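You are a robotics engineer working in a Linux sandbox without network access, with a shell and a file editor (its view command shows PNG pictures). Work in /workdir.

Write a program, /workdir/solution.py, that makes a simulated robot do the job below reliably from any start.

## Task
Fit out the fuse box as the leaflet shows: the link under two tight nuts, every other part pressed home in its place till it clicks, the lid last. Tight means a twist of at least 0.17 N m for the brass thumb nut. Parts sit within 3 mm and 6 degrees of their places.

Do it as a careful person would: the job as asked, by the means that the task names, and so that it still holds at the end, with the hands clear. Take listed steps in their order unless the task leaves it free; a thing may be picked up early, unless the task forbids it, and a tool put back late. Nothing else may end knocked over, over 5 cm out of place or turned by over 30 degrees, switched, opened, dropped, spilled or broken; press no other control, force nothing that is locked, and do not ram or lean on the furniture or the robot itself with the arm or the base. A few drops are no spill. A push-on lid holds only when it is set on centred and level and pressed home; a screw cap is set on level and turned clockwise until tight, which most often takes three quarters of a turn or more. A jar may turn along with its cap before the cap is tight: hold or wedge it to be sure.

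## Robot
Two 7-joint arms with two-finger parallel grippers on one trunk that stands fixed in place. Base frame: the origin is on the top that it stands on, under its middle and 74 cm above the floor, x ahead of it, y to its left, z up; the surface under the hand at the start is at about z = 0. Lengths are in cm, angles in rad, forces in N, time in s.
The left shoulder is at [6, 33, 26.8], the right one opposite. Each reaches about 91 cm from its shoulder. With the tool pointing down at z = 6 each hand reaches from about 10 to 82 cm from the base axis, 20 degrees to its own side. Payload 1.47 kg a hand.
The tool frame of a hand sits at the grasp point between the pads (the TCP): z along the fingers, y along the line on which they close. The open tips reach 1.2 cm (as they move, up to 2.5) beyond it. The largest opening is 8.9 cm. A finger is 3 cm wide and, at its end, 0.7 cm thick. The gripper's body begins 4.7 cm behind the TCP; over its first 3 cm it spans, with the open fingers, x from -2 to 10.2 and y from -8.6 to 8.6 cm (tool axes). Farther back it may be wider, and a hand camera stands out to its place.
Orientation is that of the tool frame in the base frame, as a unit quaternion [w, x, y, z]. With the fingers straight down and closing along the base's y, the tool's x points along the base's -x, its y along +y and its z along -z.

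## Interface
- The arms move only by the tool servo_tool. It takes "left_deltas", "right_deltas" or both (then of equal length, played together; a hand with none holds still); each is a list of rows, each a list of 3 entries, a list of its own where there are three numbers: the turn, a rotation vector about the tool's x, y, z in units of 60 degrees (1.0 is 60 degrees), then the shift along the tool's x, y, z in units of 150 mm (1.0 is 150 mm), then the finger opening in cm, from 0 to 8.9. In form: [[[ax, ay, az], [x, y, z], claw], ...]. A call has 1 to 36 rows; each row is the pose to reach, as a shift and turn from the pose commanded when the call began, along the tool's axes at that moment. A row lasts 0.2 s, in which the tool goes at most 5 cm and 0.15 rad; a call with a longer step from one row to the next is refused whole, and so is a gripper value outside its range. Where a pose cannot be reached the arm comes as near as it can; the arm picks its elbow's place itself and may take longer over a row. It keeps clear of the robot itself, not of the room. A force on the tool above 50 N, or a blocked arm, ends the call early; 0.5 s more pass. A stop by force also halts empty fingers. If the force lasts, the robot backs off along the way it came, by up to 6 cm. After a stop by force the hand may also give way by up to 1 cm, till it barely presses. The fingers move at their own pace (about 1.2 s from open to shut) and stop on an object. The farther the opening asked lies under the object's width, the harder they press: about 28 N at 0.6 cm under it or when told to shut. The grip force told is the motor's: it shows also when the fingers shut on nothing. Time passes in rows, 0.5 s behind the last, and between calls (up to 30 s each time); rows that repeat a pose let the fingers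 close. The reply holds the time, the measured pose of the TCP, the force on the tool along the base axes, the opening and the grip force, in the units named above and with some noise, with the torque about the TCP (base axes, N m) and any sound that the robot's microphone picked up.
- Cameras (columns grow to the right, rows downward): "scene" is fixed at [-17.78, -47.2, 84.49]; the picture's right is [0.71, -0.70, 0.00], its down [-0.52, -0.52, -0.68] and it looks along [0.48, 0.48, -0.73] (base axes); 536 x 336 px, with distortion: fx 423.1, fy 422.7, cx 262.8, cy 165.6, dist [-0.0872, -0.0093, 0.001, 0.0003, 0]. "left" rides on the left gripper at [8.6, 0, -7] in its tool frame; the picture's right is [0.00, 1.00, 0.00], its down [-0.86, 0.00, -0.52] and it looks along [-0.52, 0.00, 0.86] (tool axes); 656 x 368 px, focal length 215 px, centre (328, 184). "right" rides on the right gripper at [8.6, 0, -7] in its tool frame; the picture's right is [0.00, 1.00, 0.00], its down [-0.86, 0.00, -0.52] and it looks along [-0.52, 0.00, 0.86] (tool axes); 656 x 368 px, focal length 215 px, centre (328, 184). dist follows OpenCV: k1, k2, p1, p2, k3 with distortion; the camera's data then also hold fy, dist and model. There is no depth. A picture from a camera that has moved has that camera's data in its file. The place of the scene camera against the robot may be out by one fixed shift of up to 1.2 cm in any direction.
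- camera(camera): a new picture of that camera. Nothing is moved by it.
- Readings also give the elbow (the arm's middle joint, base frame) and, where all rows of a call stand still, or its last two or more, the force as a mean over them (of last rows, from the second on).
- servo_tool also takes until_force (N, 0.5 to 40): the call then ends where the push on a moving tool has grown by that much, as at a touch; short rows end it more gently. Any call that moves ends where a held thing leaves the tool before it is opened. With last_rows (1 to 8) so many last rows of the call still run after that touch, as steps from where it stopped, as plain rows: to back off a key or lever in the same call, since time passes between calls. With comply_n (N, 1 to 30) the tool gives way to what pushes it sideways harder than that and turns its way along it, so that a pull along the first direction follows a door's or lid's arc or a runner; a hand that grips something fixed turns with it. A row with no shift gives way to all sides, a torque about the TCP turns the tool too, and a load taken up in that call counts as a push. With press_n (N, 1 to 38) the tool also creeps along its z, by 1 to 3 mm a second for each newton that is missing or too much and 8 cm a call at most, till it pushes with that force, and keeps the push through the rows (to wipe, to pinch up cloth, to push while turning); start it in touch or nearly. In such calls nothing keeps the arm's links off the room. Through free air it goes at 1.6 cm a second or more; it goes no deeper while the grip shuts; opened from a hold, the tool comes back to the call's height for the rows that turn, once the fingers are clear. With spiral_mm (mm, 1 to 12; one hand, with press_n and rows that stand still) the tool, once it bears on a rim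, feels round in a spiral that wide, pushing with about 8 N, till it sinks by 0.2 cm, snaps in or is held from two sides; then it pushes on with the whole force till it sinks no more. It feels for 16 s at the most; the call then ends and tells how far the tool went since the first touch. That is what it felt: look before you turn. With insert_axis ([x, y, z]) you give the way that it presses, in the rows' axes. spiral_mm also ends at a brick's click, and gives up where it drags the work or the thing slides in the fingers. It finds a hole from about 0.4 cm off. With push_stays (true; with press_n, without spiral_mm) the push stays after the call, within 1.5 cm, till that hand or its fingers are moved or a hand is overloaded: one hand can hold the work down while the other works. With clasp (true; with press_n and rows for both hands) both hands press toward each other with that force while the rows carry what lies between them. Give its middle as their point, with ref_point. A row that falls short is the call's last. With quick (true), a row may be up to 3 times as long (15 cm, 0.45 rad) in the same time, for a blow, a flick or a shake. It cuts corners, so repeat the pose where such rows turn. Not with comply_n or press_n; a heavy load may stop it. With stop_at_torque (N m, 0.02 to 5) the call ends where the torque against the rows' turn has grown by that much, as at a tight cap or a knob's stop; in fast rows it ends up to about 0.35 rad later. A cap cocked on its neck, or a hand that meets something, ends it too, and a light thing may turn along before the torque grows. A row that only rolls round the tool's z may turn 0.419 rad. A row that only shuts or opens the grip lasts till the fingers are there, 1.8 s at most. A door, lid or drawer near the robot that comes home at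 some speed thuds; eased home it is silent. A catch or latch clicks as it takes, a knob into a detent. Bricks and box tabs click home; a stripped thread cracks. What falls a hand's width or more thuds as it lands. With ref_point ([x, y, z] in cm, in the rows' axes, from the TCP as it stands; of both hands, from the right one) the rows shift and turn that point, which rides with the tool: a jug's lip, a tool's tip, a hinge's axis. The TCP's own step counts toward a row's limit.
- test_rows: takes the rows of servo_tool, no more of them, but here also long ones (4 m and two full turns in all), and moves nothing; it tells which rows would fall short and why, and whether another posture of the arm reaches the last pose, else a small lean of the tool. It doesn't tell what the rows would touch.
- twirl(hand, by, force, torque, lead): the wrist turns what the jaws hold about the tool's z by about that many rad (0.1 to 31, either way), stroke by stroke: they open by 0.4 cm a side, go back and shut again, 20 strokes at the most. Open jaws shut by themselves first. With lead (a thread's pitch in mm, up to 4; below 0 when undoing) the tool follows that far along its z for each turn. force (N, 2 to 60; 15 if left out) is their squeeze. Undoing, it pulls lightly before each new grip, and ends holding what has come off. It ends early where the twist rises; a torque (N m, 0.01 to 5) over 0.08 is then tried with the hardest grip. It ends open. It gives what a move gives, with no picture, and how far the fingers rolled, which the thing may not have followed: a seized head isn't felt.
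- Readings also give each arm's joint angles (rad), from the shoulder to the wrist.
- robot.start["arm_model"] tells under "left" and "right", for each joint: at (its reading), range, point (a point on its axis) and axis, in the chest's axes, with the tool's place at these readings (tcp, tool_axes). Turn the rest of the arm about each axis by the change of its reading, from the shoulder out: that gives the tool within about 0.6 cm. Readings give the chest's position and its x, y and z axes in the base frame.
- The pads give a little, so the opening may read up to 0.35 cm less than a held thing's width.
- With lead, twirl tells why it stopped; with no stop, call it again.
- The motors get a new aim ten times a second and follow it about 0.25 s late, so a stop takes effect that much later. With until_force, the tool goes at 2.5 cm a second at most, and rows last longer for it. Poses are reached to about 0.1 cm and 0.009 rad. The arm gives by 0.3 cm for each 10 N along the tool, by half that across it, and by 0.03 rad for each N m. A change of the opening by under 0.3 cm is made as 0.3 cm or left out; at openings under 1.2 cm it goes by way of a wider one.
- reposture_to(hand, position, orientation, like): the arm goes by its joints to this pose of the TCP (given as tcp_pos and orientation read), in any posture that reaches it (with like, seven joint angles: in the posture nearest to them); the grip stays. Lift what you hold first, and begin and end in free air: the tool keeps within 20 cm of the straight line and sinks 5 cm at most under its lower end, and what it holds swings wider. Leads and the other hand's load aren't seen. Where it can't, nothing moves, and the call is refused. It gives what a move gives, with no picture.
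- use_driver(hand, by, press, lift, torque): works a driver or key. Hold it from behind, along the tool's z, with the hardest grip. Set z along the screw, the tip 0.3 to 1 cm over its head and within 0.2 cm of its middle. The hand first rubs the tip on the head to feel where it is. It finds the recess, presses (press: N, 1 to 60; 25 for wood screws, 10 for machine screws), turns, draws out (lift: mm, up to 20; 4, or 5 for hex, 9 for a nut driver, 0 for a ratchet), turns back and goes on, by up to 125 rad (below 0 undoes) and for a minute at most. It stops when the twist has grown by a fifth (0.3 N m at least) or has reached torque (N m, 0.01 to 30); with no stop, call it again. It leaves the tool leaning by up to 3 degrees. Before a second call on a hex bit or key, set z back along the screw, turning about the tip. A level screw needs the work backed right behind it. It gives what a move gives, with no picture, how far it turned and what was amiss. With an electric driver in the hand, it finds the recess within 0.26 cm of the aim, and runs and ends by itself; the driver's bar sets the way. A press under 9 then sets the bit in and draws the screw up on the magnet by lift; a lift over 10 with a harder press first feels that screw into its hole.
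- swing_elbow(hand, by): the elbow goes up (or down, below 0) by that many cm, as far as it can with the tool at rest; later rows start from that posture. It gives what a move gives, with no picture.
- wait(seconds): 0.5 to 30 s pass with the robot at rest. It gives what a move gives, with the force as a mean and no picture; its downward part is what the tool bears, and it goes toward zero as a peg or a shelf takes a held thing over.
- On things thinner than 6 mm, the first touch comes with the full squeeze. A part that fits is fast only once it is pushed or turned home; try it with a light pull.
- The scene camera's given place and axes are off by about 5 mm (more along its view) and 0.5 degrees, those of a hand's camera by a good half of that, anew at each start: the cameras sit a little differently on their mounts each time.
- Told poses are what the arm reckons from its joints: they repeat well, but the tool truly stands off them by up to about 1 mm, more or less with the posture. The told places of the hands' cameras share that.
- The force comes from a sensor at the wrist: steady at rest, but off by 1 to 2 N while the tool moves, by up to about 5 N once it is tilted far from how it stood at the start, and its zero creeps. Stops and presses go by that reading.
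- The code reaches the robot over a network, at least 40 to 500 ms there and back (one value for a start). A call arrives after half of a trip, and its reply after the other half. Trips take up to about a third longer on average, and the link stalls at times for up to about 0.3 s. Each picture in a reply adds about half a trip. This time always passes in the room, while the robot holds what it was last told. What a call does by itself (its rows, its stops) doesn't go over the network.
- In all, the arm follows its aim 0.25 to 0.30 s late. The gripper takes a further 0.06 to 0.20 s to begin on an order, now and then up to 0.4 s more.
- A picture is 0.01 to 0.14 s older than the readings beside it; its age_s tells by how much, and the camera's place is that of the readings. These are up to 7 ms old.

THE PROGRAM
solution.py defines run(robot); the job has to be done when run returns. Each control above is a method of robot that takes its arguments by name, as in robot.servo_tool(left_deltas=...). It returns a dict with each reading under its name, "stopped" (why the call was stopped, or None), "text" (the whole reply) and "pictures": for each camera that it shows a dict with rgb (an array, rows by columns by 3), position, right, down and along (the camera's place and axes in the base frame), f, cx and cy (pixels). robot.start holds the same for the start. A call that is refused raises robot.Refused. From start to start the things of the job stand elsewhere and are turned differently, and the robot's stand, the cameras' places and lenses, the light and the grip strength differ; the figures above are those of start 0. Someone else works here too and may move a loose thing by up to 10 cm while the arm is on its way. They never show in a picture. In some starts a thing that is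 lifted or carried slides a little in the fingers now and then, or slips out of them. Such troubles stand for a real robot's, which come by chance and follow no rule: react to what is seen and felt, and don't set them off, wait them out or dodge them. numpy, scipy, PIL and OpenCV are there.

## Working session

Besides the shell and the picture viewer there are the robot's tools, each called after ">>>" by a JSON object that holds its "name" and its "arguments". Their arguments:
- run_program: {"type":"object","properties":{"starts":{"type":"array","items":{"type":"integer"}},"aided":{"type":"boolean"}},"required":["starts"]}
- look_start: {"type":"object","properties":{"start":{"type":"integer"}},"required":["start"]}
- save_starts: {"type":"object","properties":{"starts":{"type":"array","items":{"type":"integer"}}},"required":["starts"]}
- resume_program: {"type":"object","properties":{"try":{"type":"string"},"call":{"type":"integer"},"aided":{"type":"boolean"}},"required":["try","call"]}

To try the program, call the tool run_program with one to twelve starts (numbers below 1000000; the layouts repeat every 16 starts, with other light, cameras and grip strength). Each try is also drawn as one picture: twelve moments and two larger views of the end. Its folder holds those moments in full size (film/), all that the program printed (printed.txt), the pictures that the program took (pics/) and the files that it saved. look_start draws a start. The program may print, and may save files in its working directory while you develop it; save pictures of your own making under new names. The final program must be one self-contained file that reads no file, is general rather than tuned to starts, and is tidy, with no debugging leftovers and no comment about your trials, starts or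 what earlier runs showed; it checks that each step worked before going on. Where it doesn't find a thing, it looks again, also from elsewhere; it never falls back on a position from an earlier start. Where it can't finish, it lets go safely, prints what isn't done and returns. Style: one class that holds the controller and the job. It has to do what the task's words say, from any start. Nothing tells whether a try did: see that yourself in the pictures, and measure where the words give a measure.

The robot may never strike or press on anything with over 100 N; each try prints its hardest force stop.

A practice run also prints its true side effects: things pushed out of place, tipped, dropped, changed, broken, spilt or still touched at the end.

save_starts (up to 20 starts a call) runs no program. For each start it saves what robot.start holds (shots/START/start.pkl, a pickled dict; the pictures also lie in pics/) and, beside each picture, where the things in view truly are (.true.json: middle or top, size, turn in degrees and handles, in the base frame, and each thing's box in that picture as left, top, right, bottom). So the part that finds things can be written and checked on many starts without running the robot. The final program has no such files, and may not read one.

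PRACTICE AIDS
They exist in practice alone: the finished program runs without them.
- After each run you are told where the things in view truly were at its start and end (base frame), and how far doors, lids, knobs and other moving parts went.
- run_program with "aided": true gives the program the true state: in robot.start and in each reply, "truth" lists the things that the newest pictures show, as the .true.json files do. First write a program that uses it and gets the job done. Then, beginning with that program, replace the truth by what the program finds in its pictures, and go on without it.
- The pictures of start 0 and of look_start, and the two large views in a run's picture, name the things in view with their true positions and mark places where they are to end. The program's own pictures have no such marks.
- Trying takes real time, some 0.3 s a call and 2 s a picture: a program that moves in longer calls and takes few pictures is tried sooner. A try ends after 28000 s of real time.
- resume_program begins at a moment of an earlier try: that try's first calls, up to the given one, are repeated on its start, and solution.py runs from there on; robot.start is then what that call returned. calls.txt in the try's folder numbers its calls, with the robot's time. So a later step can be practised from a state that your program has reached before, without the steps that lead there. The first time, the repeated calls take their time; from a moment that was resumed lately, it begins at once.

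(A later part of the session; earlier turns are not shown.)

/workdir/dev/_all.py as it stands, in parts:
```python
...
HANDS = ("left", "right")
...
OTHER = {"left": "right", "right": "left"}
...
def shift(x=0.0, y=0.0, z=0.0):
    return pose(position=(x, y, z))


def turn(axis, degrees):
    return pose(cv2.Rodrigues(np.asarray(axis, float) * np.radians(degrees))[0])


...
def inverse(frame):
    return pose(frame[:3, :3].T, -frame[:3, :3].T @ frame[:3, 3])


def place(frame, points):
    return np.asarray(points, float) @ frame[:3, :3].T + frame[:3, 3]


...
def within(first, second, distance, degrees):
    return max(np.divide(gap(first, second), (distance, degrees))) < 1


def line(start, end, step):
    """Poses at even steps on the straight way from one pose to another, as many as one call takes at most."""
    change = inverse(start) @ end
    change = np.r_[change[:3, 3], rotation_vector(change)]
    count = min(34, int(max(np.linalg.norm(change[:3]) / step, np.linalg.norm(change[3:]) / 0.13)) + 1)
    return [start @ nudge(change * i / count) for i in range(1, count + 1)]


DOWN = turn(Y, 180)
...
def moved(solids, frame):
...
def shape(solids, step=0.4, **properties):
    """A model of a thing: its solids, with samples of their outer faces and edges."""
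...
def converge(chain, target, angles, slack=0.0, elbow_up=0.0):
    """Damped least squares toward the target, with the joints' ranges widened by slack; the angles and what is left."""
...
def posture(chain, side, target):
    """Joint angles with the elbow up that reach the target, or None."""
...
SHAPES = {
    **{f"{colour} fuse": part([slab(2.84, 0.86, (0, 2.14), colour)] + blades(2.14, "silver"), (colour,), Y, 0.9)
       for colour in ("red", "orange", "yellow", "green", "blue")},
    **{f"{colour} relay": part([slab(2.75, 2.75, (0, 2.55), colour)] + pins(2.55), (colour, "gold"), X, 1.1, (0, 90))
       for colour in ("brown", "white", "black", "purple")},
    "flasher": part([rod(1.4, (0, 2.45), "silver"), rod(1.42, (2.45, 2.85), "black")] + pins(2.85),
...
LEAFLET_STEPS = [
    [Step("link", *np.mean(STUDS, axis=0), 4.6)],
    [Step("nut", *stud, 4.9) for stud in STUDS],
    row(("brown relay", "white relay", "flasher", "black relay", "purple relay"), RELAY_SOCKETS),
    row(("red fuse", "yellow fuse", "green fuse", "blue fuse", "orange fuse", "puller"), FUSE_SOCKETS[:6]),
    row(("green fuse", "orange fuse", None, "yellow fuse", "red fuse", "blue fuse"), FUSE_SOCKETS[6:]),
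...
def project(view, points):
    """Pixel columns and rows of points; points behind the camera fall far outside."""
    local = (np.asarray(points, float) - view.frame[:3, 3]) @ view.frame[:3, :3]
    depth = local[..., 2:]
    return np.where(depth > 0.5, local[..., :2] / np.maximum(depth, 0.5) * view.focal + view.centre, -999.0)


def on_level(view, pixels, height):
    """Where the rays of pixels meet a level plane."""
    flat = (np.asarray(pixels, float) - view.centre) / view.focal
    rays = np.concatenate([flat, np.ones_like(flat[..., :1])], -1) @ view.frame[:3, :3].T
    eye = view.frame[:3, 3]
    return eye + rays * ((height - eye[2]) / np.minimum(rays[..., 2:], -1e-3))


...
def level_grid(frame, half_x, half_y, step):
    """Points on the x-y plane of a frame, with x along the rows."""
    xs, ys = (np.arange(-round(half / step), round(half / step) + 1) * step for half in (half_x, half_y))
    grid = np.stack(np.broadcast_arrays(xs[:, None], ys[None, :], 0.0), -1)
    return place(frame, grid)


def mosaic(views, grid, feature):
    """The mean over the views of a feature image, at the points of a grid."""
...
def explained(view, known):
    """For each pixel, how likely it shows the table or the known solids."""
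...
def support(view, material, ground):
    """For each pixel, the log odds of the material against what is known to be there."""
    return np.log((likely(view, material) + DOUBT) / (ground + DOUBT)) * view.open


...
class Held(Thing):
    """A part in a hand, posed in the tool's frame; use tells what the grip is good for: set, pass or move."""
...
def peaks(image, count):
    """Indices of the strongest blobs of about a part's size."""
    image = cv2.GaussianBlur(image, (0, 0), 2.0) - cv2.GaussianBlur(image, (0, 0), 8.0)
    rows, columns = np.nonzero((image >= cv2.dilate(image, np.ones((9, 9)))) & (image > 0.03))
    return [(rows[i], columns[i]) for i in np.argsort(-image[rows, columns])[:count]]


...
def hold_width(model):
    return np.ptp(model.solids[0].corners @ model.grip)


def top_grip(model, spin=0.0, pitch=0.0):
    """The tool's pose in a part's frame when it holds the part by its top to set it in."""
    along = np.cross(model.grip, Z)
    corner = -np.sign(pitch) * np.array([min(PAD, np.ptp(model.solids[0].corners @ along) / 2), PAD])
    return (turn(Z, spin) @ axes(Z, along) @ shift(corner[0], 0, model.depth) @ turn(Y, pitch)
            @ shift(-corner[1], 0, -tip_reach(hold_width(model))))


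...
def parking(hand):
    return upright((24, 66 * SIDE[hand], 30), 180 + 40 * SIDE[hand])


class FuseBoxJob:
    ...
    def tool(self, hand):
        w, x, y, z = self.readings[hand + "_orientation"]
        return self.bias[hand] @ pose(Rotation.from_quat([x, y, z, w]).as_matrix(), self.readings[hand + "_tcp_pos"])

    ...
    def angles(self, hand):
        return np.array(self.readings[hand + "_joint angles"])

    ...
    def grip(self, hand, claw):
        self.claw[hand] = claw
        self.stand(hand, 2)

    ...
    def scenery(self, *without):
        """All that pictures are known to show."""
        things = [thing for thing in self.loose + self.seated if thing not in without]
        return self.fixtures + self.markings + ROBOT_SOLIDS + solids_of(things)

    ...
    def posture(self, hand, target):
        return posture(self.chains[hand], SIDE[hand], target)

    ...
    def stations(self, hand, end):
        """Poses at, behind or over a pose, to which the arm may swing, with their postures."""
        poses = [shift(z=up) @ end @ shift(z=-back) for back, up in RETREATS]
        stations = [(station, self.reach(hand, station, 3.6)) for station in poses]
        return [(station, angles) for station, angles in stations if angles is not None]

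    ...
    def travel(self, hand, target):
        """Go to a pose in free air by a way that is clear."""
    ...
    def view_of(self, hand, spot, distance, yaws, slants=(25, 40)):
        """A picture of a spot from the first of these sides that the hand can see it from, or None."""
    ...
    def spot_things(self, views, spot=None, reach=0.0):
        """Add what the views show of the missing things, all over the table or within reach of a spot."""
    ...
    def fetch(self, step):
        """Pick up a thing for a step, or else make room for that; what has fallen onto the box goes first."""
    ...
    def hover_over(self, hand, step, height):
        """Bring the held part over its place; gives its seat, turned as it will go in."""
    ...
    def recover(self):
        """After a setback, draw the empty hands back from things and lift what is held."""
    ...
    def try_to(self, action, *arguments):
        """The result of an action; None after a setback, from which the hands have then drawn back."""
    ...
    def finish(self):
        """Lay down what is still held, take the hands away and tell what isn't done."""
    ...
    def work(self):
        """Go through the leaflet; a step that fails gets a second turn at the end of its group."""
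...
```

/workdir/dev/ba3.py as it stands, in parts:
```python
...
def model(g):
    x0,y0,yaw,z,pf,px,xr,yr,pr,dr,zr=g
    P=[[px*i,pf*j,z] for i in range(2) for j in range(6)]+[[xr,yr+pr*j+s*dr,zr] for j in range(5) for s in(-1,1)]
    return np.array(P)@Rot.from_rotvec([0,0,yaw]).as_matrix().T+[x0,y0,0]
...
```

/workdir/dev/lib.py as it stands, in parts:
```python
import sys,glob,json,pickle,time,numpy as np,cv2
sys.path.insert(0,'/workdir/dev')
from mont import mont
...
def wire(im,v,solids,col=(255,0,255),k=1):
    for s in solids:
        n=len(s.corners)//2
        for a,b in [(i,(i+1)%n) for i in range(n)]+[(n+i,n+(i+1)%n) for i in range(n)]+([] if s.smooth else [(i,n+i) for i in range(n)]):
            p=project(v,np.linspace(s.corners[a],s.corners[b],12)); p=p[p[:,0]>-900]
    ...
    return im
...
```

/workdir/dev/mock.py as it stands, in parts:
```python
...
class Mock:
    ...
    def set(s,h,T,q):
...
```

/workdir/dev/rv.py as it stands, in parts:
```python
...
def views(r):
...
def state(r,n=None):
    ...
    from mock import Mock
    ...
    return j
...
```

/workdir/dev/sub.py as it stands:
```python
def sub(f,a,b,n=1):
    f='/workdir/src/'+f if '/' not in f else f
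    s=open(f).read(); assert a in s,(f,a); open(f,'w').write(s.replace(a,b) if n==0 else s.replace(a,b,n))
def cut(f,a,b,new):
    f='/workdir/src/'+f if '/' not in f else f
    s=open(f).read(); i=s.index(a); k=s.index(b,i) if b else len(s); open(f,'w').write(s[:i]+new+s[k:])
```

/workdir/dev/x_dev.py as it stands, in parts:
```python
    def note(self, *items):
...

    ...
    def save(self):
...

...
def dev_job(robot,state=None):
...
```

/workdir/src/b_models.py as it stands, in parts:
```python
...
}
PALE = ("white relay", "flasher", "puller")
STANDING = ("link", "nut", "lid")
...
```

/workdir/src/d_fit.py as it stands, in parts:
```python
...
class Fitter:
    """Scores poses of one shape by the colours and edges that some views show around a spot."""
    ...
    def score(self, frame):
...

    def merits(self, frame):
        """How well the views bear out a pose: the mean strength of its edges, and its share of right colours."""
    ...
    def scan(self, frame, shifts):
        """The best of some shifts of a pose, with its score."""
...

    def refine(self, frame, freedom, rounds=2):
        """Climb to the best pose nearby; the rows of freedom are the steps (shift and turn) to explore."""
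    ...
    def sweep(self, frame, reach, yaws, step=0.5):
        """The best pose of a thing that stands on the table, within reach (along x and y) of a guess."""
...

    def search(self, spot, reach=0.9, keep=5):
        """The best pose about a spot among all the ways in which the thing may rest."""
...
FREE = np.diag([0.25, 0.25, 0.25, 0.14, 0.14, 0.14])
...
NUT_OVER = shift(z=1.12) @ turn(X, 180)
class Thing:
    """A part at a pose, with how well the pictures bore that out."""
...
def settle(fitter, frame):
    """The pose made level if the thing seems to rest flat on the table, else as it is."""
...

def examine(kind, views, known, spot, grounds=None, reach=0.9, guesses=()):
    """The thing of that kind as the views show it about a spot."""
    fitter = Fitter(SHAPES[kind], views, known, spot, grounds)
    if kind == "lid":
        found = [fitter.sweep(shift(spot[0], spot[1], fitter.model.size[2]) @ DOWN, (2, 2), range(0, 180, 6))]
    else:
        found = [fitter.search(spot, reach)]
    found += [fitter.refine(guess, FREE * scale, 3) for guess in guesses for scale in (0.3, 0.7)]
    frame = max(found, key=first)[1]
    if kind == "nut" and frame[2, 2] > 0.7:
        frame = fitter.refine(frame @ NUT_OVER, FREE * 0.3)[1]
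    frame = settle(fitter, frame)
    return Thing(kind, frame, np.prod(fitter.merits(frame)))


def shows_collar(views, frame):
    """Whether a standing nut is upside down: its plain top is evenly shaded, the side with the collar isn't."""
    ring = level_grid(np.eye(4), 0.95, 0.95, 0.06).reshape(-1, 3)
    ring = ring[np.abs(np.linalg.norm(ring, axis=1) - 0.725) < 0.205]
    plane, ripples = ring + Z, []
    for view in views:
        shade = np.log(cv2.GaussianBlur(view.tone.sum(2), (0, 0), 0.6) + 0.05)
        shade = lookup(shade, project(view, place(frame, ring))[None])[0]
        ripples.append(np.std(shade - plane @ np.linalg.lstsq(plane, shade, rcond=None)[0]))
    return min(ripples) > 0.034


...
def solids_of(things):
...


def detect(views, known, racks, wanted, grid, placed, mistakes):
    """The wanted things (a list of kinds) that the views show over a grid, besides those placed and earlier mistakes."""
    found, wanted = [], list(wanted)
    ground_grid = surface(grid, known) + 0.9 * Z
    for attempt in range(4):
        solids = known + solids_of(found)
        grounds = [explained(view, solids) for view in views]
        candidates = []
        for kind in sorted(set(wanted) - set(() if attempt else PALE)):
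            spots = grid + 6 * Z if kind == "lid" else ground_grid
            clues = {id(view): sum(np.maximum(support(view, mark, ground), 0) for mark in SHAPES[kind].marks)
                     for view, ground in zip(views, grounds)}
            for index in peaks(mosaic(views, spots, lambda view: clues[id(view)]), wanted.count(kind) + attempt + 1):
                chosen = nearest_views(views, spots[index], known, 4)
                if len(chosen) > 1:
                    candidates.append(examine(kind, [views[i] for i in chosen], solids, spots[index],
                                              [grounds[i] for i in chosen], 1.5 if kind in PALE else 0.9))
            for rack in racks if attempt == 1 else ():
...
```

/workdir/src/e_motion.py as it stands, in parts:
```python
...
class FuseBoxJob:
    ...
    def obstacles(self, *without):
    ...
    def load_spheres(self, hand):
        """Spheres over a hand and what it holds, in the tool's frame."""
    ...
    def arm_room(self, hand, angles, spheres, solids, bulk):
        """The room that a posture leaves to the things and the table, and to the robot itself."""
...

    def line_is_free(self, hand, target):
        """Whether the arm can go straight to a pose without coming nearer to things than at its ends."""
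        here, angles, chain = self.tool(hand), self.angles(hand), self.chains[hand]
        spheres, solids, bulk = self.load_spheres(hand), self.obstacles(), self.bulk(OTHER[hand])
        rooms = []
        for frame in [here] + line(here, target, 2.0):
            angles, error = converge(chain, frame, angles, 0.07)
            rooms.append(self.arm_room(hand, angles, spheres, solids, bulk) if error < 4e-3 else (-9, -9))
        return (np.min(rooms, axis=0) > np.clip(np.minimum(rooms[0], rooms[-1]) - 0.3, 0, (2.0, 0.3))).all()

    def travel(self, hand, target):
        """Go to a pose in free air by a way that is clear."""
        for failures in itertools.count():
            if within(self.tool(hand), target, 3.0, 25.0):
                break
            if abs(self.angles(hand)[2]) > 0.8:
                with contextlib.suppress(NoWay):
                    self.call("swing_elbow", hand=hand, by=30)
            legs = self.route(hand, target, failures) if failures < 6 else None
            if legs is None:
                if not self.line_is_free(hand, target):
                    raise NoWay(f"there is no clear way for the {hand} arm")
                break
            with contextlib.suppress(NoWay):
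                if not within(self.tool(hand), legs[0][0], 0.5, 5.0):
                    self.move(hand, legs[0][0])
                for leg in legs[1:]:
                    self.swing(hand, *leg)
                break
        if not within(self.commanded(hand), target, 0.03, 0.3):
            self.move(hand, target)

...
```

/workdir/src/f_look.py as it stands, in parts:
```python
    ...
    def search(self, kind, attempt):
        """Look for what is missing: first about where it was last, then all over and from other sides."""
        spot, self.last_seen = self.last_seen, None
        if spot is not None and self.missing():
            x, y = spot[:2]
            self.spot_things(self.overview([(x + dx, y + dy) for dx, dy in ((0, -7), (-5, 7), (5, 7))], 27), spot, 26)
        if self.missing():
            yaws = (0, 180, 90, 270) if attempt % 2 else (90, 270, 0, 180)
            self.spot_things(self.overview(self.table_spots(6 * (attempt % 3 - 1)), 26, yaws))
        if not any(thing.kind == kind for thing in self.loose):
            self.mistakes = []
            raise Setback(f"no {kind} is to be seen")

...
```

```bash
cd /workdir && cat > /tmp/a6.py <<'EOF'
from rv import *
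from mock import *
np.set_printoptions(precision=2,suppress=True,linewidth=200)
steps=[s for g in LEAFLET_STEPS for s in g]
for bx,by,hand,i in [(25,8,'left',7),(30,0,'left',19),(35,-27,'right',19),(35,23,'left',3)]:
    j=state('026_start18',60); D=shift(bx,by)@inverse(j.box); j.box=D@j.box; j.fixtures=moved(j.fixtures,D); j.loose=[]; j.note=lambda *a:0
    j.mount={h:np.eye(4) for h in HANDS}; j.bias={h:np.eye(4) for h in HANDS}
    j.picture=lambda h: 'v'; s=steps[i]
    for h in HANDS: j.robot.set(h,parking(h),j.posture(h,parking(h)))
    j.readings=j.robot.r; j.aim=dict.fromkeys(HANDS)
    m=SHAPES[s.kind]; j.held={hand:Held(s.kind,inverse(top_grip(m)),hold_width(m),'set'),OTHER[hand]:None}
    j.robot.r[hand+'_gripper_width']=hold_width(m); j.claw[hand]=hold_width(m)
    j.measure_held=lambda h,v: 0
    c=j.call
    def call(n,**k):
        c(n,**k); h=k.get('hand') or [h for h in HANDS if h+'_deltas' in k][0]; print('  ',n,h,j.tool(h)[:3,3],j.angles(h),len(k.get(h+'_deltas',[])))
    j.call=call
    r=j.route
    def route(*a):
        x=r(*a); print('   route',a[0],a[1][:3,3],a[2],x and len(x),len(j.stations(a[0],a[1]))); return x
    j.route=route
    print(bx,by,hand,s.kind); j.hover_over(hand,s,3.0 if i<19 else 5)
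EOF
./py /tmp/a6.py
```

```text
25 8 left purple relay
   route left [29.7   0.   10.55] 0 2 4
   reposture_to left [45.62 35.45 23.79] [-0.06 -0.25 -0.    2.27 -0.    1.12 -0.5 ] 0
   reposture_to left [29.7   0.   17.55] [ 0.95 -0.14 -0.    2.36 -0.    0.93 -0.62] 0
   servo_tool left [29.7   0.   10.55] [ 0.95 -0.01  0.    2.45 -0.    0.71 -0.62] 3
   route right [19.02 -4.79 17.32] 0 2 6
   servo_tool right [ 40.23 -22.9   27.88] [-1.25 -1.13  0.96  2.21  0.85  1.73  2.62] 19
   reposture_to right [14.01 -7.68 27.84] [ 1.6  -1.06  0.02  2.78 -0.46  1.2  -1.94] 0
   servo_tool right [19.02 -4.79 17.32] [ 1.43 -0.78 -0.13  2.96 -0.72  0.71 -1.85] 4
30 0 left lid
   route left [30.   0.  15.1] 0 2 5
   reposture_to left [45.14 35.54 28.6 ] [-0.06 -0.29 -0.    2.17 -0.    1.26 -0.5 ] 0
   reposture_to left [30.   0.  27.1] [ 0.94 -0.23 -0.    2.16 -0.    1.21 -0.63] 0
   servo_tool left [30.   0.  15.1] [ 0.94 -0.1   0.    2.39  0.    0.85 -0.63] 5
   route right [18.22 -4.3  20.  ] 0 None 6
   servo_tool right [18.22 -4.3  20.  ] [-0.02 -2.02  1.03  2.81  1.31  1.68  2.98] 21
35 -27 right lid
   route right [ 35.  -27.   15.1] 0 2 5
   reposture_to right [ 35.  -27.   18.1] [ 0.2  -0.56  0.    2.69 -0.    1.01 -1.37] 0
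   servo_tool right [ 35.  -27.   15.1] [ 0.2  -0.51 -0.    2.75 -0.    0.9  -1.37] 2
35 23 left brown relay
   route left [39.7  31.   10.55] 0 2 5
   reposture_to left [39.7  31.   13.55] [ 0.06 -0.31 -0.    2.64 -0.    0.81 -1.51] 0
   servo_tool left [39.7  31.   10.55] [ 0.06 -0.24  0.    2.68  0.    0.7  -1.51] 2
```

```bash
cd /workdir && cat > /tmp/e3.py <<'EOF'
import sys; sys.path.insert(0,'/workdir/dev')
from sub import *
cut('e_motion.py','    def line_is_free','    def travel','''    def line_is_free(self, hand, target):
        """Whether the arm can go straight to a pose, with its elbow kept up and no nearer to things than at its ends."""
        here, angles, chain = self.tool(hand), self.angles(hand), self.chains[hand]
        spheres, solids, bulk = self.load_spheres(hand), self.obstacles(), self.bulk(OTHER[hand])
        most_twist, rooms = max(0.6, abs(angles[2]) + 0.2), []
        for frame in [here] + line(here, target, 2.0):
            angles, error = converge(chain, frame, angles, 0.07)
            if error > 4e-3 or abs(angles[2]) > most_twist:
                return False
            rooms.append(self.arm_room(hand, angles, spheres, solids, bulk))
        return (np.min(rooms, axis=0) > np.clip(np.minimum(rooms[0], rooms[-1]) - 0.3, 0, (2.0, 0.3))).all()

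''')
EOF
./py /tmp/e3.py;  time ./py dev/p4.py
```

```text
25 8 l  link:0.0/0.0@-60 nut:0.0/NONE nut:0.0/NONE rela:0.0/0.0@60 rela:0.0/0.0@60 fuse:0.1/0.0@-125 pull:0.0/0.3@-90 fuse:1.1/0.0@-90 fuse:0.0/1.2@-125 lid:0.0/0.0@60
25 8 r  link:0.0/0.0@60 nut:0.0/NONE nut:0.0/NONE rela:0.0/0.0@-60 rela:0.0/0.1@60 fuse:0.0/0.0@60 pull:0.0/0.0@60 fuse:0.0/0.0@60 fuse:0.0/0.0@60 lid:0.0/0.0@-60
30 0 l  link:0.0/0.0@-60 nut:0.0/NONE nut:0.0/NONE rela:0.0/0.0@-59 rela:0.0/0.0@60 fuse:0.0/0.7@-125 pull:0.0/0.0@-90 fuse:0.0/0.5@-125 fuse:0.0/0.0@-60 lid:0.0/0.0@60
30 0 r  link:0.0/0.0@125 nut:0.0/NONE nut:0.0/NONE rela:0.0/0.0@-60 rela:0.0/0.0@60 fuse:0.0/0.1@90 pull:0.0/0.0@90 fuse:0.0/0.0@60 fuse:0.0/0.5@90 lid:0.0/0.0@60
35 -27 l  link:FAIL(the left hand can') nut:FAIL(the left hand can') nut:FAIL(there is no clear ) rela:0.0/0.0@60 rela:FAIL(the left hand can') fuse:0.0/0.0@-90 pull:0.0/0.3@-125 fuse:0.0/0.0@-90 fuse:0.0/0.0@-90 lid:0.0/0.0@-125
35 -27 r  link:0.0/0.0@90 nut:0.0/NONE nut:0.2/NONE rela:0.0/0.0@-60 rela:0.0/0.0@-160 fuse:0.0/0.0@125 pull:0.0/0.0@125 fuse:0.0/0.0@125 fuse:0.2/0.0@125 lid:0.0/NONE
35 23 l  link:0.0/0.0@-125 nut:0.0/NONE nut:0.0/NONE rela:0.0/NONE rela:0.0/0.0@60 fuse:0.0/0.0@-125 pull:0.0/0.0@-125 fuse:0.3/0.0@-90 fuse:0.0/0.0@-125 lid:0.0/0.0@60
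35 23 r  link:0.0/0.0@90 nut:0.0/NONE nut:0.0/NONE rela:FAIL(the right hand can) rela:0.0/0.0@-60 fuse:0.0/0.6@125 pull:0.0/0.0@90 fuse:0.0/0.7@125 fuse:0.0/0.0@90 lid:0.0/0.0@-60
real	1m0.148s
user	0m58.590s
sys	0m0.137s
```

```bash
cd /workdir && ls runs/032_start78/state* | tail -3; sed -n '1014,1019p' runs/032_start78/calls.txt | cut -c1-150; cat > dev/x_exp.py <<'EOF'
def run(robot):
    j=dev_job(robot,'/workdir/runs/032_start78/state_1017.pkl')
    step=j.todo[0]
    j.fetch(step)
    hand=[h for h in HANDS if j.held[h]][0]
    j.travel(hand,shift(2,9,8)@j.box@step.seat@turn(Z,15)@inverse(j.held[hand].pose))
    j.held[hand]=None; j.grip(hand,4); j.last_seen=j.tool(hand)[:3,3]
    j.work(); j.finish()
EOF

```

```text
runs/032_start78/state_0919.pkl
runs/032_start78/state_1018.pkl
runs/032_start78/state_1060.pkl
1014 2250.4 s servo_tool
1015 2252.8 s servo_tool
1016 2254.7 s servo_tool
1017 2256.5 s servo_tool
1018 2257.8 s servo_tool
1019 2258.9 s servo_tool
```

```bash
cd /workdir && cat > dev/x_exp.py <<'EOF'
DROP=(2,9,7,15)
def run(robot):
    j=dev_job(robot,'/workdir/runs/032_start78/state_1018.pkl')
    step=j.todo[0]
    while not any(j.held.values()): j.try_to(j.advance,step)
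    hand=[h for h in HANDS if j.held[h]][0]
    j.travel(hand,shift(*DROP[:3])@j.box@step.seat@turn(Z,DROP[3])@inverse(j.held[hand].pose))
    j.held[hand]=None; j.grip(hand,4); j.last_seen=j.tool(hand)[:3,3]
    j.save()
    j.try_to(j.search,'lid',0)
    t=[t for t in j.robot.truth if 'lid' in t['name']]; j.note(t)
    if t:
        c=np.array(t[0]['centre'])+3*Z
        for yaws in ((90,45,135,0),(270,225,315,180),(0,20),(180,160)): j.view_of(hand,c,24,yaws)
        j.note([t for t in j.robot.truth if 'lid' in t['name']])
EOF
./mk dev/x_dev.py dev/x_exp.py
```

```text
2278 solution.py
```

>>> {"name": "resume_program", "arguments": {"try": "032_start78", "call": 1018, "aided": true}}

```text
start 78: the program ran to its end; ended at 2385 s after 59 calls; force stops 0; side effects: none; picture: runs/033_start78/film.png
truly, at the start (base frame, cm): copper link middle [21.2, 51.5, 0.8], turned -149.0 degrees; brass thumb nut middle [48.2, 20.6, 0.8], turned 4.0 degrees; brass thumb nut middle [19.9, 16.8, 0.8], turned -56.0 degrees; brown relay middle [46.6, 7.4, 1.4], turned 73.0 degrees; white relay middle [14.7, -22.9, 1.4], turned -18.0 degrees; round flasher middle [40.1, -7.8, 1.4], turned -21.0 degrees; black relay middle [54.4, -15.4, 1.4], turned 155.0 degrees; purple relay middle [15.4, -13.6, 1.4], turned -11.0 degrees; red fuse middle [20.0, -6.3, 0.5], turned -159.0 degrees; yellow fuse middle [25.4, -1.6, 0.5], turned 93.0 degrees; green fuse middle [50.9, -6.1, 0.5], turned -136.0 degrees; blue fuse middle [26.1, 9.5, 1.3], turned -177.0 degrees; orange fuse middle [31.1, -29.2, 0.5], turned -133.0 degrees; green fuse middle [29.5, -2.9, 0.5], turned -32.0 degrees; orange fuse middle [20.8, -28.4, 0.5], turned -43.0 degrees; yellow fuse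 middle [15.4, 9.1, 0.5], turned 144.0 degrees
truly, at the end (base frame, cm): copper link middle [32.9, 5.6, 5.4], turned -90.0 degrees; brass thumb nut middle [30.4, 5.6, 5.6], turned -153.0 degrees; red fuse middle [30.4, 12.2, 4.1], turned -90.0 degrees; yellow fuse middle [30.5, 14.6, 4.1], turned -90.0 degrees; blue fuse middle [30.5, 9.8, 4.1], turned -90.0 degrees; green fuse middle [30.5, 21.8, 4.1], turned -90.0 degrees; orange fuse middle [30.5, 19.4, 4.1], turned -90.0 degrees; yellow fuse middle [35.3, 19.4, 4.1], turned -90.0 degrees; red fuse middle [35.3, 21.8, 4.1], turned -90.0 degrees; fuse box lid middle [37.8, 25.0, 6.8], turned -115.0 degrees; fuse holder middle [30.9, -14.2, 0.9], turned -90.0 degrees
```

```bash
cd /workdir; cat runs/033_start78/log.txt | cut -c1-400; cat > /tmp/a7.py <<'EOF'
from rv import *
V=views(sys.argv[1]); print(len(V))
save('m',np.vstack([np.hstack([v.rgb for v in V[-4:-2]]),np.hstack([v.rgb for v in V[-2:]])]))
EOF
./py /tmp/a7.py 033
```

```text
[1027 t2292] review lid lid 0.22 0.22 [38.83 38.75  3.3 ] [ 0.  0. -1.]
[1027 t2292] grasp lid left set 0.19 3.84 [38.83 38.75  7.65] [-0.  0. -1.]
[1031 t2301] closed 1.60 [ 0.6 -1.4  2. ] 28.10
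[1032 t2301] STOPPED servo_tool stopped in row 5 (left hand): the held thing left the tool; the commanded pose is now the measured one
[1032 t2303] SETBACK the lid has left the left hand
[1038 t2312] spotted [('lid', [40.4, 38.8, 3.3], np.float64(0.2))] missing 0
[1043 t2325] review lid lid 0.20 0.20 [40.4  38.71  3.3 ] [-0. -0. -1.]
[1043 t2325] grasp lid left set 0.19 3.84 [40.4  38.71  7.65] [ 0. -0. -1.]
[1047 t2334] closed 1.60 [ 1.5 -1.1  0.7] 27.40
[1058 t2350] spotted [] missing 1
[1077 t2384] spotted [] missing 1
[1077 t2384] SETBACK no lid is to be seen
[1077 t2384] []
19
```

View /workdir/v/m.png

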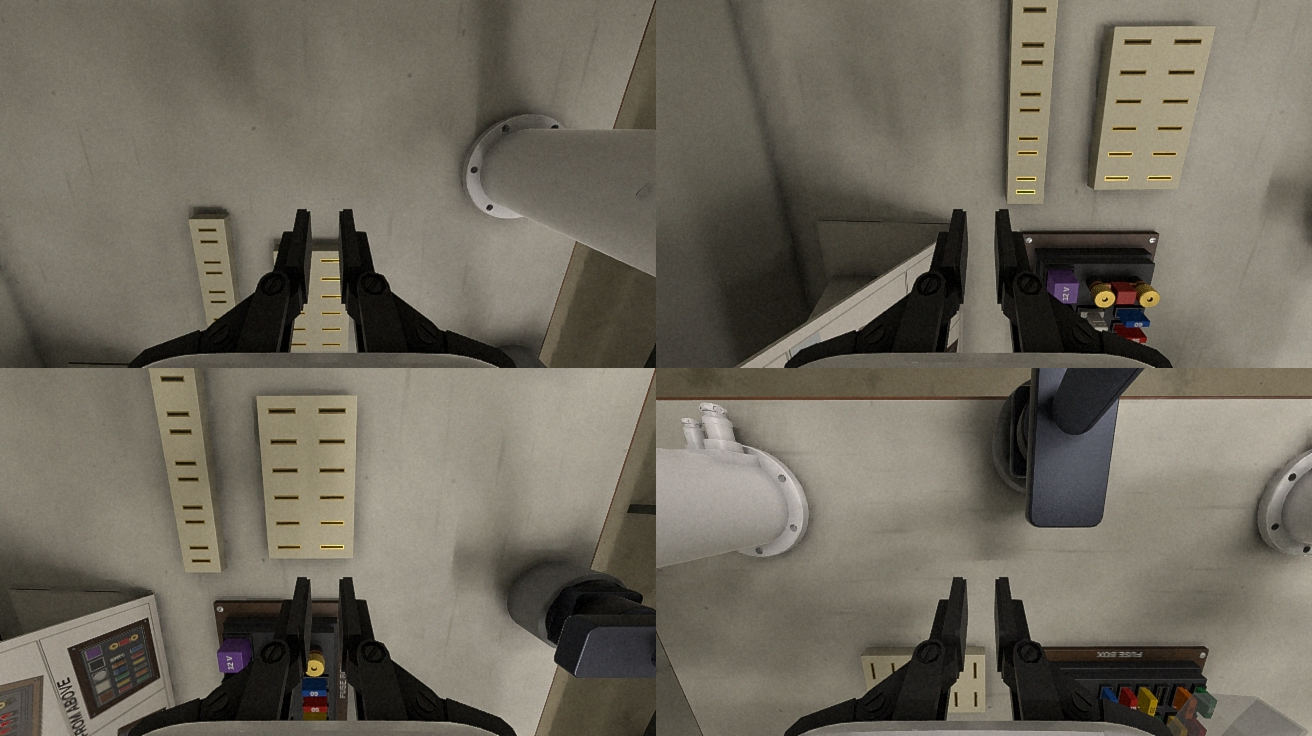

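```bash
cd /workdir && cat > /tmp/a7.py <<'EOF'
from rv import *
V=views(sys.argv[1]); print([v.n for v in V]); a=int(sys.argv[2])
save('m',np.vstack([np.hstack([v.rgb for v in V[a:a+2]]),np.hstack([v.rgb for v in V[a+2:a+4]])]))
for v in V[a:a+4]: print([t for t in v.truth if 'lid' in t['name']])
EOF
./py /tmp/a7.py 033 7
```

```text
[1025, 1027, 1034, 1036, 1038, 1041, 1043, 1054, 1056, 1058, 1060, 1062, 1064, 1066, 1069, 1071, 1073, 1075, 1077]
[]
[]
[]
[]
```

View /workdir/v/m.png

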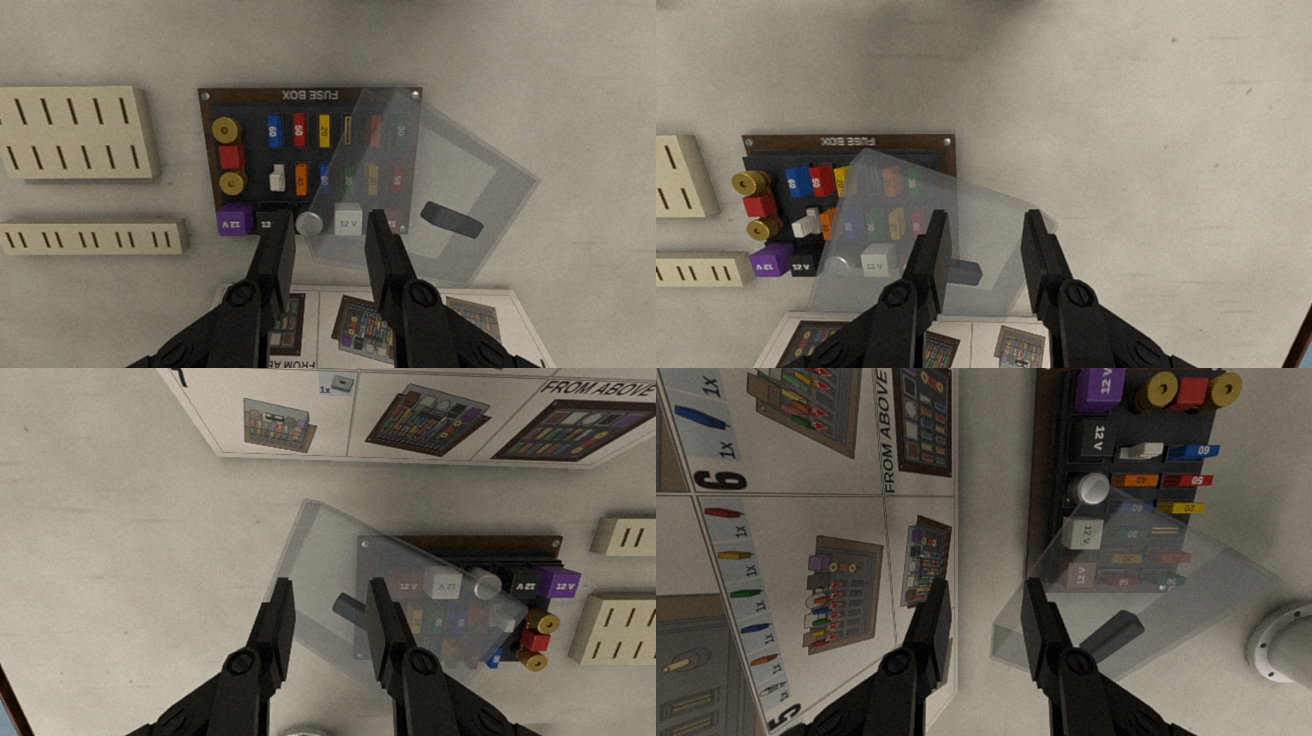

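```bash
cd /workdir && cat > /tmp/e4.py <<'EOF'
import sys; sys.path.insert(0,'/workdir/dev')
from sub import *
sub('b_models.py','''PALE = (''','''HANDLE = shape(SHAPES["lid"].solids[:1], 0.4)
PALE = (''')
cut('d_fit.py','def examine(kind','def shows_collar','''def examine_lid(views, known, spot, grounds):
    """The lid as the views show it about a spot: standing on the table, or else wherever its handle is."""
    fitter, handle = (Fitter(model, views, known, spot, grounds) for model in (SHAPES["lid"], HANDLE))
    frame = fitter.sweep(shift(spot[0], spot[1], fitter.model.size[2]) @ DOWN, (2, 2), range(0, 180, 6))[1]
    standing = Thing("lid", frame, np.prod(fitter.merits(frame)))
    shifts = np.vstack([level_grid(shift(z=height), 2.5, 2.5, 0.5).reshape(-1, 3) for height in np.arange(6.6, 14, 0.8)])
    found = [handle.scan(shift(*spot[:2]) @ turn(Z, yaw) @ DOWN, shifts) for yaw in range(0, 180, 15)]
    _, frame = max((handle.refine(frame, FREE * 1.3, 4) for _, frame in sorted(found, key=first)[-4:]), key=first)
    if within(frame, standing.pose, 0.6, 181) or frame[2, 2] > -0.7:
        return standing
    pivots = [np.r_[np.cross(way, place(frame, fitter.model.middle - HANDLE.middle) - frame[:3, 3]), way]
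              for way in np.eye(3) * 0.07]
    _, frame = max((fitter.refine(frame, [*FREE[:3] * 0.2, *np.array(pivots) * scale], 4) for scale in (0.5, 1, 2)), key=first)
    perched = Thing("lid", frame, min(np.prod(handle.merits(frame)), 1.5 * fitter.merits(frame)[0]))
    print('   lid',standing.merit,'perched',handle.merits(frame),fitter.merits(frame),perched.middle,frame[2,:3],fitter.score(frame),fitter.score(standing.pose))
    return perched if fitter.score(frame) > fitter.score(standing.pose) else standing


def examine(kind, views, known, spot, grounds=None, reach=0.9, guesses=()):
    """The thing of that kind as the views show it about a spot."""
    if kind == "lid":
        return examine_lid(views, known, spot, grounds)
    fitter = Fitter(SHAPES[kind], views, known, spot, grounds)
    found = [fitter.search(spot, reach)] + [fitter.refine(guess, FREE * scale, 3) for guess in guesses for scale in (0.3, 0.7)]
    frame = max(found, key=first)[1]
    if kind == "nut" and frame[2, 2] > 0.7:
        frame = fitter.refine(frame @ NUT_OVER, FREE * 0.3)[1]
    frame = settle(fitter, frame)
    return Thing(kind, frame, np.prod(fitter.merits(frame)))


''')
sub('d_fit.py','spots = grid + 6 * Z if kind == "lid" else ground_grid','spots = grid + (6, 10, 8, 12)[attempt] * Z if kind == "lid" else ground_grid')
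EOF
./py /tmp/e4.py; cat > /tmp/a8.py <<'EOF'
from rv import *
np.set_printoptions(precision=2,suppress=True,linewidth=200)
V=views('033'); j=state('033'); j.mistakes=[]
for vs in (V[7:10],V[10:]):
    t0=time.time(); j.loose=[]
    j.spot_things(vs,np.array([37,22.,10]) if len(vs)==3 else None,26); print(time.time()-t0)
    if j.loose:
        T=j.loose[0]; save('m%d'%len(vs),np.vstack([np.hstack([wire(v.rgb.copy(),v,solids_of([T])) for v in V[a:a+2]]) for a in (7,9)]))
print('empty spots')
for p in ((20,30,3),(30,-5,3),(35,13,3),(15,0,3)):
    examine('lid',V[7:10],j.scenery(),np.array(p,float))
print('standing'); examine('lid',V[5:7],j.scenery(),np.array([40.4,38.7,3.3]))
EOF
./py /tmp/a8.py
```

```text
   lid 0.006659652499493461 perched (np.float64(0.007025420440647948), np.float64(0.7330868981415427)) (np.float64(0.006389314451457722), np.float64(0.6186430108740152)) [27.93 21.39  3.45] [-0.41 -0.16 -0.9 ] -96.50824323608227 218.84901057969887
spotted [] missing 1
2.87750506401062
   lid -0.0014674608815065714 perched (np.float64(0.04795308408514753), np.float64(0.6856180159841821)) (np.float64(0.017405731148165605), np.float64(0.6165162632491116)) [7.05 1.72 3.78] [ 0.02  0.04 -1.  ] -123.03932275072097 -58.189524033743666
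spotted [] missing 1
2.1328318119049072
empty spots
   lid 0.0017560118256145386 perched (np.float64(-0.0008279754623737041), np.float64(0.00777826962594252)) (np.float64(0.0012558420433816007), np.float64(0.7395708578137641)) [18.34 29.65 10.9 ] [ 0.33  0.36 -0.87] 1.0884108025411585 241.29687497393653
   lid 0.00011349882077310586 perched (np.float64(0.0048231432281323405), np.float64(0.001873579368948603)) (np.float64(0.011002403737454524), np.float64(0.5090558798083215)) [28.01 -4.42 10.68] [-0.74 -0.34 -0.58] -85.07628213461153 -0.05426822881811577
   lid 0.004120118234702266 perched (np.float64(0.0010618661325336968), np.float64(0.376513943891833)) (np.float64(-0.0032318107812011484), np.float64(0.36845266053180875)) [31.77 10.88  1.63] [-0.44  0.22 -0.87] -272.341899702546 313.1455634670428
   lid 0.0023162762534146785 perched (np.float64(0.0), np.float64(0.0)) (np.float64(0.007152208260863353), np.float64(0.7403623538023996)) [16.8   2.49  5.21] [-0.37 -0.27 -0.89] -51.61719657442115 1.5830727402872393
standing
```

```bash
cd /workdir && cat > /tmp/a8.py <<'EOF'
from rv import *
np.set_printoptions(precision=2,suppress=True,linewidth=200)
V=views('033'); j=state('033'); j.mistakes=[]; j.loose=[]
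vs=V[7:10]
v=V[7]; print(cv2.cvtColor(v.tone[215:222,440:465].astype(np.float32),cv2.COLOR_RGB2HSV).mean((0,1)))
v=V[8]; print(cv2.cvtColor(v.tone[268:280,960-656:975-656].astype(np.float32),cv2.COLOR_RGB2HSV).mean((0,1)))
v=V[10]; print(cv2.cvtColor(v.tone[630-368:640-368,1110-656:1125-656].astype(np.float32),cv2.COLOR_RGB2HSV).mean((0,1)))
for v in V[5:7]:
    p=project(v,np.array([40.4,38.7,6.6])).astype(int); print('standing',cv2.cvtColor(v.tone[p[1]-2:p[1]+3,p[0]-2:p[0]+3].astype(np.float32),cv2.COLOR_RGB2HSV).mean((0,1)))
print(on_level(V[7],(452,218),9),on_level(V[10],(1115-656,635-368),9))
grid=level_grid(shift(37,22),26,26,0.4); ims=[]
for z in (6,8,10,12):
    m=mosaic(vs,grid+z*Z,lambda v:np.maximum(support(v,'grey',explained(v,j.scenery())),0)); ims.append(m)
    print(z,[(grid[i][:2],m[i].round(2)) for i in peaks(m,4)])
save('m',cv2.resize(np.repeat((np.hstack(ims)*100).clip(0,255).astype(np.uint8)[...,None],3,2),None,fx=2.5,fy=2.5))
for vv in (vs,V[7:11]): examine('lid',vv,j.scenery(),np.array([39,27,3.]))
EOF
./py /tmp/a8.py
```

```text
[215.28   0.13   0.57]
[217.14   0.15   0.61]
[212.29   0.12   0.38]
standing [216.73   0.14   0.6 ]
standing [215.38   0.13   0.58]
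[37.87 25.86  9.  ] [37.4  25.56  9.  ]
6 [(array([43. , 22.8]), np.float32(2.84)), (array([38.6, 26. ]), np.float32(2.84)), (array([28.2, 18.8]), np.float32(2.66)), (array([32.2, 17.6]), np.float32(2.35))]
8 [(array([38.6, 26.8]), np.float32(2.88)), (array([43.8, 23.6]), np.float32(2.88)), (array([28.2, 19.2]), np.float32(1.36)), (array([31.8, 18. ]), np.float32(2.35))]
10 [(array([44.2, 24. ]), np.float32(2.85)), (array([37.8, 26. ]), np.float32(2.93)), (array([28.2, 19.6]), np.float32(2.2)), (array([39.4, 13.6]), np.float32(1.32))]
12 [(array([44.6, 24.4]), np.float32(2.79)), (array([37. , 24.4]), np.float32(2.39)), (array([29.8, 20. ]), np.float32(2.16)), (array([40.6, 15.2]), np.float32(1.31))]
   lid 0.020687893379851878 perched (np.float64(0.3583159749360886), np.float64(0.9605162669628923)) (np.float64(0.1856667604633377), np.float64(0.7750208318377212)) [37.79 25.06  6.72] [ 0.05  0.32 -0.95] 480.16693473258084 360.47845147569734
   lid 0.009243958695880974 perched (np.float64(0.32392343256821604), np.float64(0.9342446817701797)) (np.float64(0.18334053997713196), np.float64(0.7515745724870211)) [37.78 25.01  6.7 ] [ 0.04  0.32 -0.95] 556.46475088647 430.77055024624633
```

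```bash
cd /workdir && cat > /tmp/e5.py <<'EOF'
import sys,re; sys.path.insert(0,'/workdir/dev')
from sub import *
s=open('/workdir/src/d_fit.py').read(); s=re.sub(r"    print\('   lid'.*\n","",s); open('/workdir/src/d_fit.py','w').write(s)
sub('f_look.py','''        spot, self.last_seen = self.last_seen, None
''','''        spot, self.last_seen = self.last_seen, None
        distance = 37 if kind == "lid" else 26
''')
sub('f_look.py','(-5, 7), (5, 7))], 27), spot, 26)','(-5, 7), (5, 7))], distance), spot, 26)')
sub('f_look.py','(attempt % 3 - 1)), 26, yaws))','(attempt % 3 - 1)), distance, yaws))')
EOF
./py /tmp/e5.py; cat > dev/x_exp.py <<'EOF'
def run(robot):
    j=dev_job(robot,'/workdir/runs/032_start78/state_1018.pkl')
    step=j.todo[0]
    for DROP in ((2,9,7,15),(0.4,0.3,5,3),(-3,-14,7,-30),(-6,2,7,60),(0,0,5,0)):
        for _ in range(8):
            if any(j.held.values()): break
            j.try_to(j.advance,step)
        else: break
        hand=[h for h in HANDS if j.held[h]][0]
        j.hover_over(hand,step,5)
        j.travel(hand,shift(*DROP[:3])@j.box@step.seat@turn(Z,DROP[3])@inverse(j.held[hand].pose))
        j.held[hand]=None; j.grip(hand,4); j.last_seen=j.tool(hand)[:3,3]; j.note('DROPPED',DROP); j.recover()
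    j.work(); j.finish()
EOF
./mk dev/x_dev.py dev/x_exp.py
```

```text
2293 solution.py
```

>>> {"name": "resume_program", "arguments": {"try": "032_start78", "call": 1018, "aided": true}}

```text
start 78: the program crashed; ended at 2380 s after 56 calls; force stops 0; side effects: none; picture: runs/034_start78/film.png
truly, at the start (base frame, cm): copper link middle [21.2, 51.5, 0.8], turned -149.0 degrees; brass thumb nut middle [48.2, 20.6, 0.8], turned 4.0 degrees; brass thumb nut middle [19.9, 16.8, 0.8], turned -56.0 degrees; brown relay middle [46.6, 7.4, 1.4], turned 73.0 degrees; white relay middle [14.7, -22.9, 1.4], turned -18.0 degrees; round flasher middle [40.1, -7.8, 1.4], turned -21.0 degrees; black relay middle [54.4, -15.4, 1.4], turned 155.0 degrees; purple relay middle [15.4, -13.6, 1.4], turned -11.0 degrees; red fuse middle [20.0, -6.3, 0.5], turned -159.0 degrees; yellow fuse middle [25.4, -1.6, 0.5], turned 93.0 degrees; green fuse middle [50.9, -6.1, 0.5], turned -136.0 degrees; blue fuse middle [26.1, 9.5, 1.3], turned -177.0 degrees; orange fuse middle [31.1, -29.2, 0.5], turned -133.0 degrees; green fuse middle [29.5, -2.9, 0.5], turned -32.0 degrees; orange fuse middle [20.8, -28.4, 0.5], turned -43.0 degrees; yellow fuse middle [15.4, 9.1, 0.5], turned 144.0 degrees
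truly, at the end (base frame, cm): copper link middle [32.9, 5.6, 5.4], turned -90.0 degrees; brass thumb nut middle [35.4, 5.6, 5.6], turned 93.0 degrees; brass thumb nut middle [30.4, 5.6, 5.6], turned -153.0 degrees; brown relay middle [39.8, 21.0, 4.4], turned -90.0 degrees; white relay middle [39.7, 17.0, 4.4], turned 90.0 degrees; round flasher middle [39.7, 13.0, 4.5], turned 92.0 degrees; black relay middle [39.8, 9.0, 4.4], turned 90.0 degrees; purple relay middle [39.8, 5.0, 4.4], turned -90.0 degrees; red fuse middle [30.4, 12.2, 4.1], turned -90.0 degrees; yellow fuse middle [30.5, 14.6, 4.1], turned -90.0 degrees; green fuse middle [35.3, 17.0, 4.1], turned -90.0 degrees; blue fuse middle [30.5, 9.8, 4.1], turned -90.0 degrees; orange fuse middle [35.3, 12.2, 4.1], turned -90.0 degrees; green fuse middle [30.5, 21.8, 4.1], turned -90.0 degrees; orange fuse middle [30.5, 19.4, 4.1], turned -90.0 degrees; yellow fuse middle [35.3, 19.4, 4.1], turned -90.0 degrees
Traceback (most recent call last):
  File "solution.py", line 2291, in run
    j.travel(hand,shift(*DROP[:3])@j.box@step.seat@turn(Z,DROP[3])@inverse(j.held[hand].pose))
    ~~~~~~~~^^^^^^^^^^^^^^^^^^^^^^^^^^^^^^^^^^^^^^^^^^^^^^^^^^^^^^^^^^^^^^^^^^^^^^^^^^^^^^^^^^
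  File "solution.py", line 1450, in travel
    self.swing(hand, *leg)
    ~~~~~~~~~~^^^^^^^^^^^^
  File "solution.py", line 1379, in swing
    self.call("reposture_to", hand=hand, position=told[:3, 3].tolist(),
    ~~~~~~~~~^^^^^^^^^^^^^^^^^^^^^^^^^^^^^^^^^^^^^^^^^^^^^^^^^^^^^^^^^^
  File "solution.py", line 1261, in call
    raise Setback(f"the {held.kind} has left the {hand} hand")
<run_path>.Setback: the lid has left the left hand
```

```bash
cd /workdir; W=170 ./lg 034 78
```

```text
[1027 t2293] review lid lid 0.22 0.23 [38.83 38.75 3.3 ] [-0. 0. -1.]
[1027 t2293] grasp lid left set 0.19 3.84 [38.83 38.75 7.65] [ 0. 0. -1.]
[1041 t2316] held lid 179.32 150.73 [0.14 0.72] [ 0.12 0.07 -0.12] [0. 0.47 0. ] ('err', [-0.73, 0.39, -6.82], 0)
[1045 t2323] DROPPED (2, 9, 7, 15)
[1054 t2335] spotted [('lid', [36.7, 25.1, 6.5], np.float64(0.26))] missing 0
[1059 t2349] review lid lid 0.30 0.15 [36.82 25.13 6.56] [ 0.01 0.33 -0.94]
[1059 t2349] grasp lid left set 0.23 3.84 [37.12 26.53 10.67] [-0.07 -0.32 -0.94]
[1072 t2373] held lid 120.48 65.08 [0.19 0.64] [-0.03 0.03 0.15] [-0. -0.85 -0. ] ('err', [-0.85, 0.37, -6.53], 0)
[1074 t2376] STOPPED reposture_to stopped (left hand): the held thing left the tool
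```

```bash
cd /workdir && cat > dev/x_exp.py <<'EOF'
def run(robot):
    j=dev_job(robot,'/workdir/runs/032_start78/state_1018.pkl')
    step=j.todo[0]
    def drop(DROP):
        hand=[h for h in HANDS if j.held[h]][0]
        j.hover_over(hand,step,5)
        j.travel(hand,shift(*DROP[:3])@j.box@step.seat@turn(Z,DROP[3])@inverse(j.held[hand].pose))
        j.held[hand]=None; j.grip(hand,4); j.last_seen=j.tool(hand)[:3,3]; j.note('DROPPED',DROP); j.recover()
    for DROP in ((0.4,0.3,5,3),(-3,-14,7,-30),(-6,2,7,60),(0,0,5,0),(8,-3,7,10)):
        for _ in range(8):
            if any(j.held.values()): break
            j.try_to(j.advance,step)
        else: break
        j.try_to(drop,DROP)
    j.work(); j.finish()
EOF
./mk dev/x_dev.py dev/x_exp.py
```

```text
2295 solution.py
```

>>> {"name": "resume_program", "arguments": {"try": "032_start78", "call": 1018, "aided": true}}

```text
start 78: the program ran to its end; ended at 4869 s after 892 calls; force stops 0; side effects: none; picture: runs/035_start78/film.png
truly, at the start (base frame, cm): copper link middle [21.2, 51.5, 0.8], turned -149.0 degrees; brass thumb nut middle [48.2, 20.6, 0.8], turned 4.0 degrees; brass thumb nut middle [19.9, 16.8, 0.8], turned -56.0 degrees; brown relay middle [46.6, 7.4, 1.4], turned 73.0 degrees; white relay middle [14.7, -22.9, 1.4], turned -18.0 degrees; round flasher middle [40.1, -7.8, 1.4], turned -21.0 degrees; black relay middle [54.4, -15.4, 1.4], turned 155.0 degrees; purple relay middle [15.4, -13.6, 1.4], turned -11.0 degrees; red fuse middle [20.0, -6.3, 0.5], turned -159.0 degrees; yellow fuse middle [25.4, -1.6, 0.5], turned 93.0 degrees; green fuse middle [50.9, -6.1, 0.5], turned -136.0 degrees; blue fuse middle [26.1, 9.5, 1.3], turned -177.0 degrees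; orange fuse middle [31.1, -29.2, 0.5], turned -133.0 degrees; green fuse middle [29.5, -2.9, 0.5], turned -32.0 degrees; orange fuse middle [20.8, -28.4, 0.5], turned -43.0 degrees; yellow fuse middle [15.4, 9.1, 0.5], turned 144.0 degrees
truly, at the end (base frame, cm): copper link middle [32.9, 5.6, 5.4], turned -90.0 degrees; brass thumb nut middle [35.4, 5.6, 5.6], turned 93.0 degrees; brass thumb nut middle [30.4, 5.6, 5.6], turned -153.0 degrees; brown relay middle [39.8, 21.0, 4.4], turned -90.0 degrees; white relay middle [39.7, 17.0, 4.4], turned 90.0 degrees; round flasher middle [39.7, 13.0, 4.5], turned 92.0 degrees; black relay middle [39.8, 9.0, 4.4], turned 90.0 degrees; purple relay middle [39.8, 5.0, 4.4], turned -90.0 degrees; red fuse middle [30.4, 12.2, 4.1], turned -90.0 degrees; yellow fuse middle [30.5, 14.6, 4.1], turned -90.0 degrees; green fuse middle [35.3, 17.0, 4.1], turned -90.0 degrees; blue fuse middle [30.5, 9.8, 4.1], turned -90.0 degrees; orange fuse middle [35.3, 12.2, 4.1], turned -90.0 degrees; green fuse middle [30.5, 21.8, 4.1], turned -90.0 degrees; orange fuse middle [30.5, 19.4, 4.1], turned -90.0 degrees; yellow fuse middle [35.3, 19.4, 4.1], turned -90.0 degrees
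Not done: lid.
```

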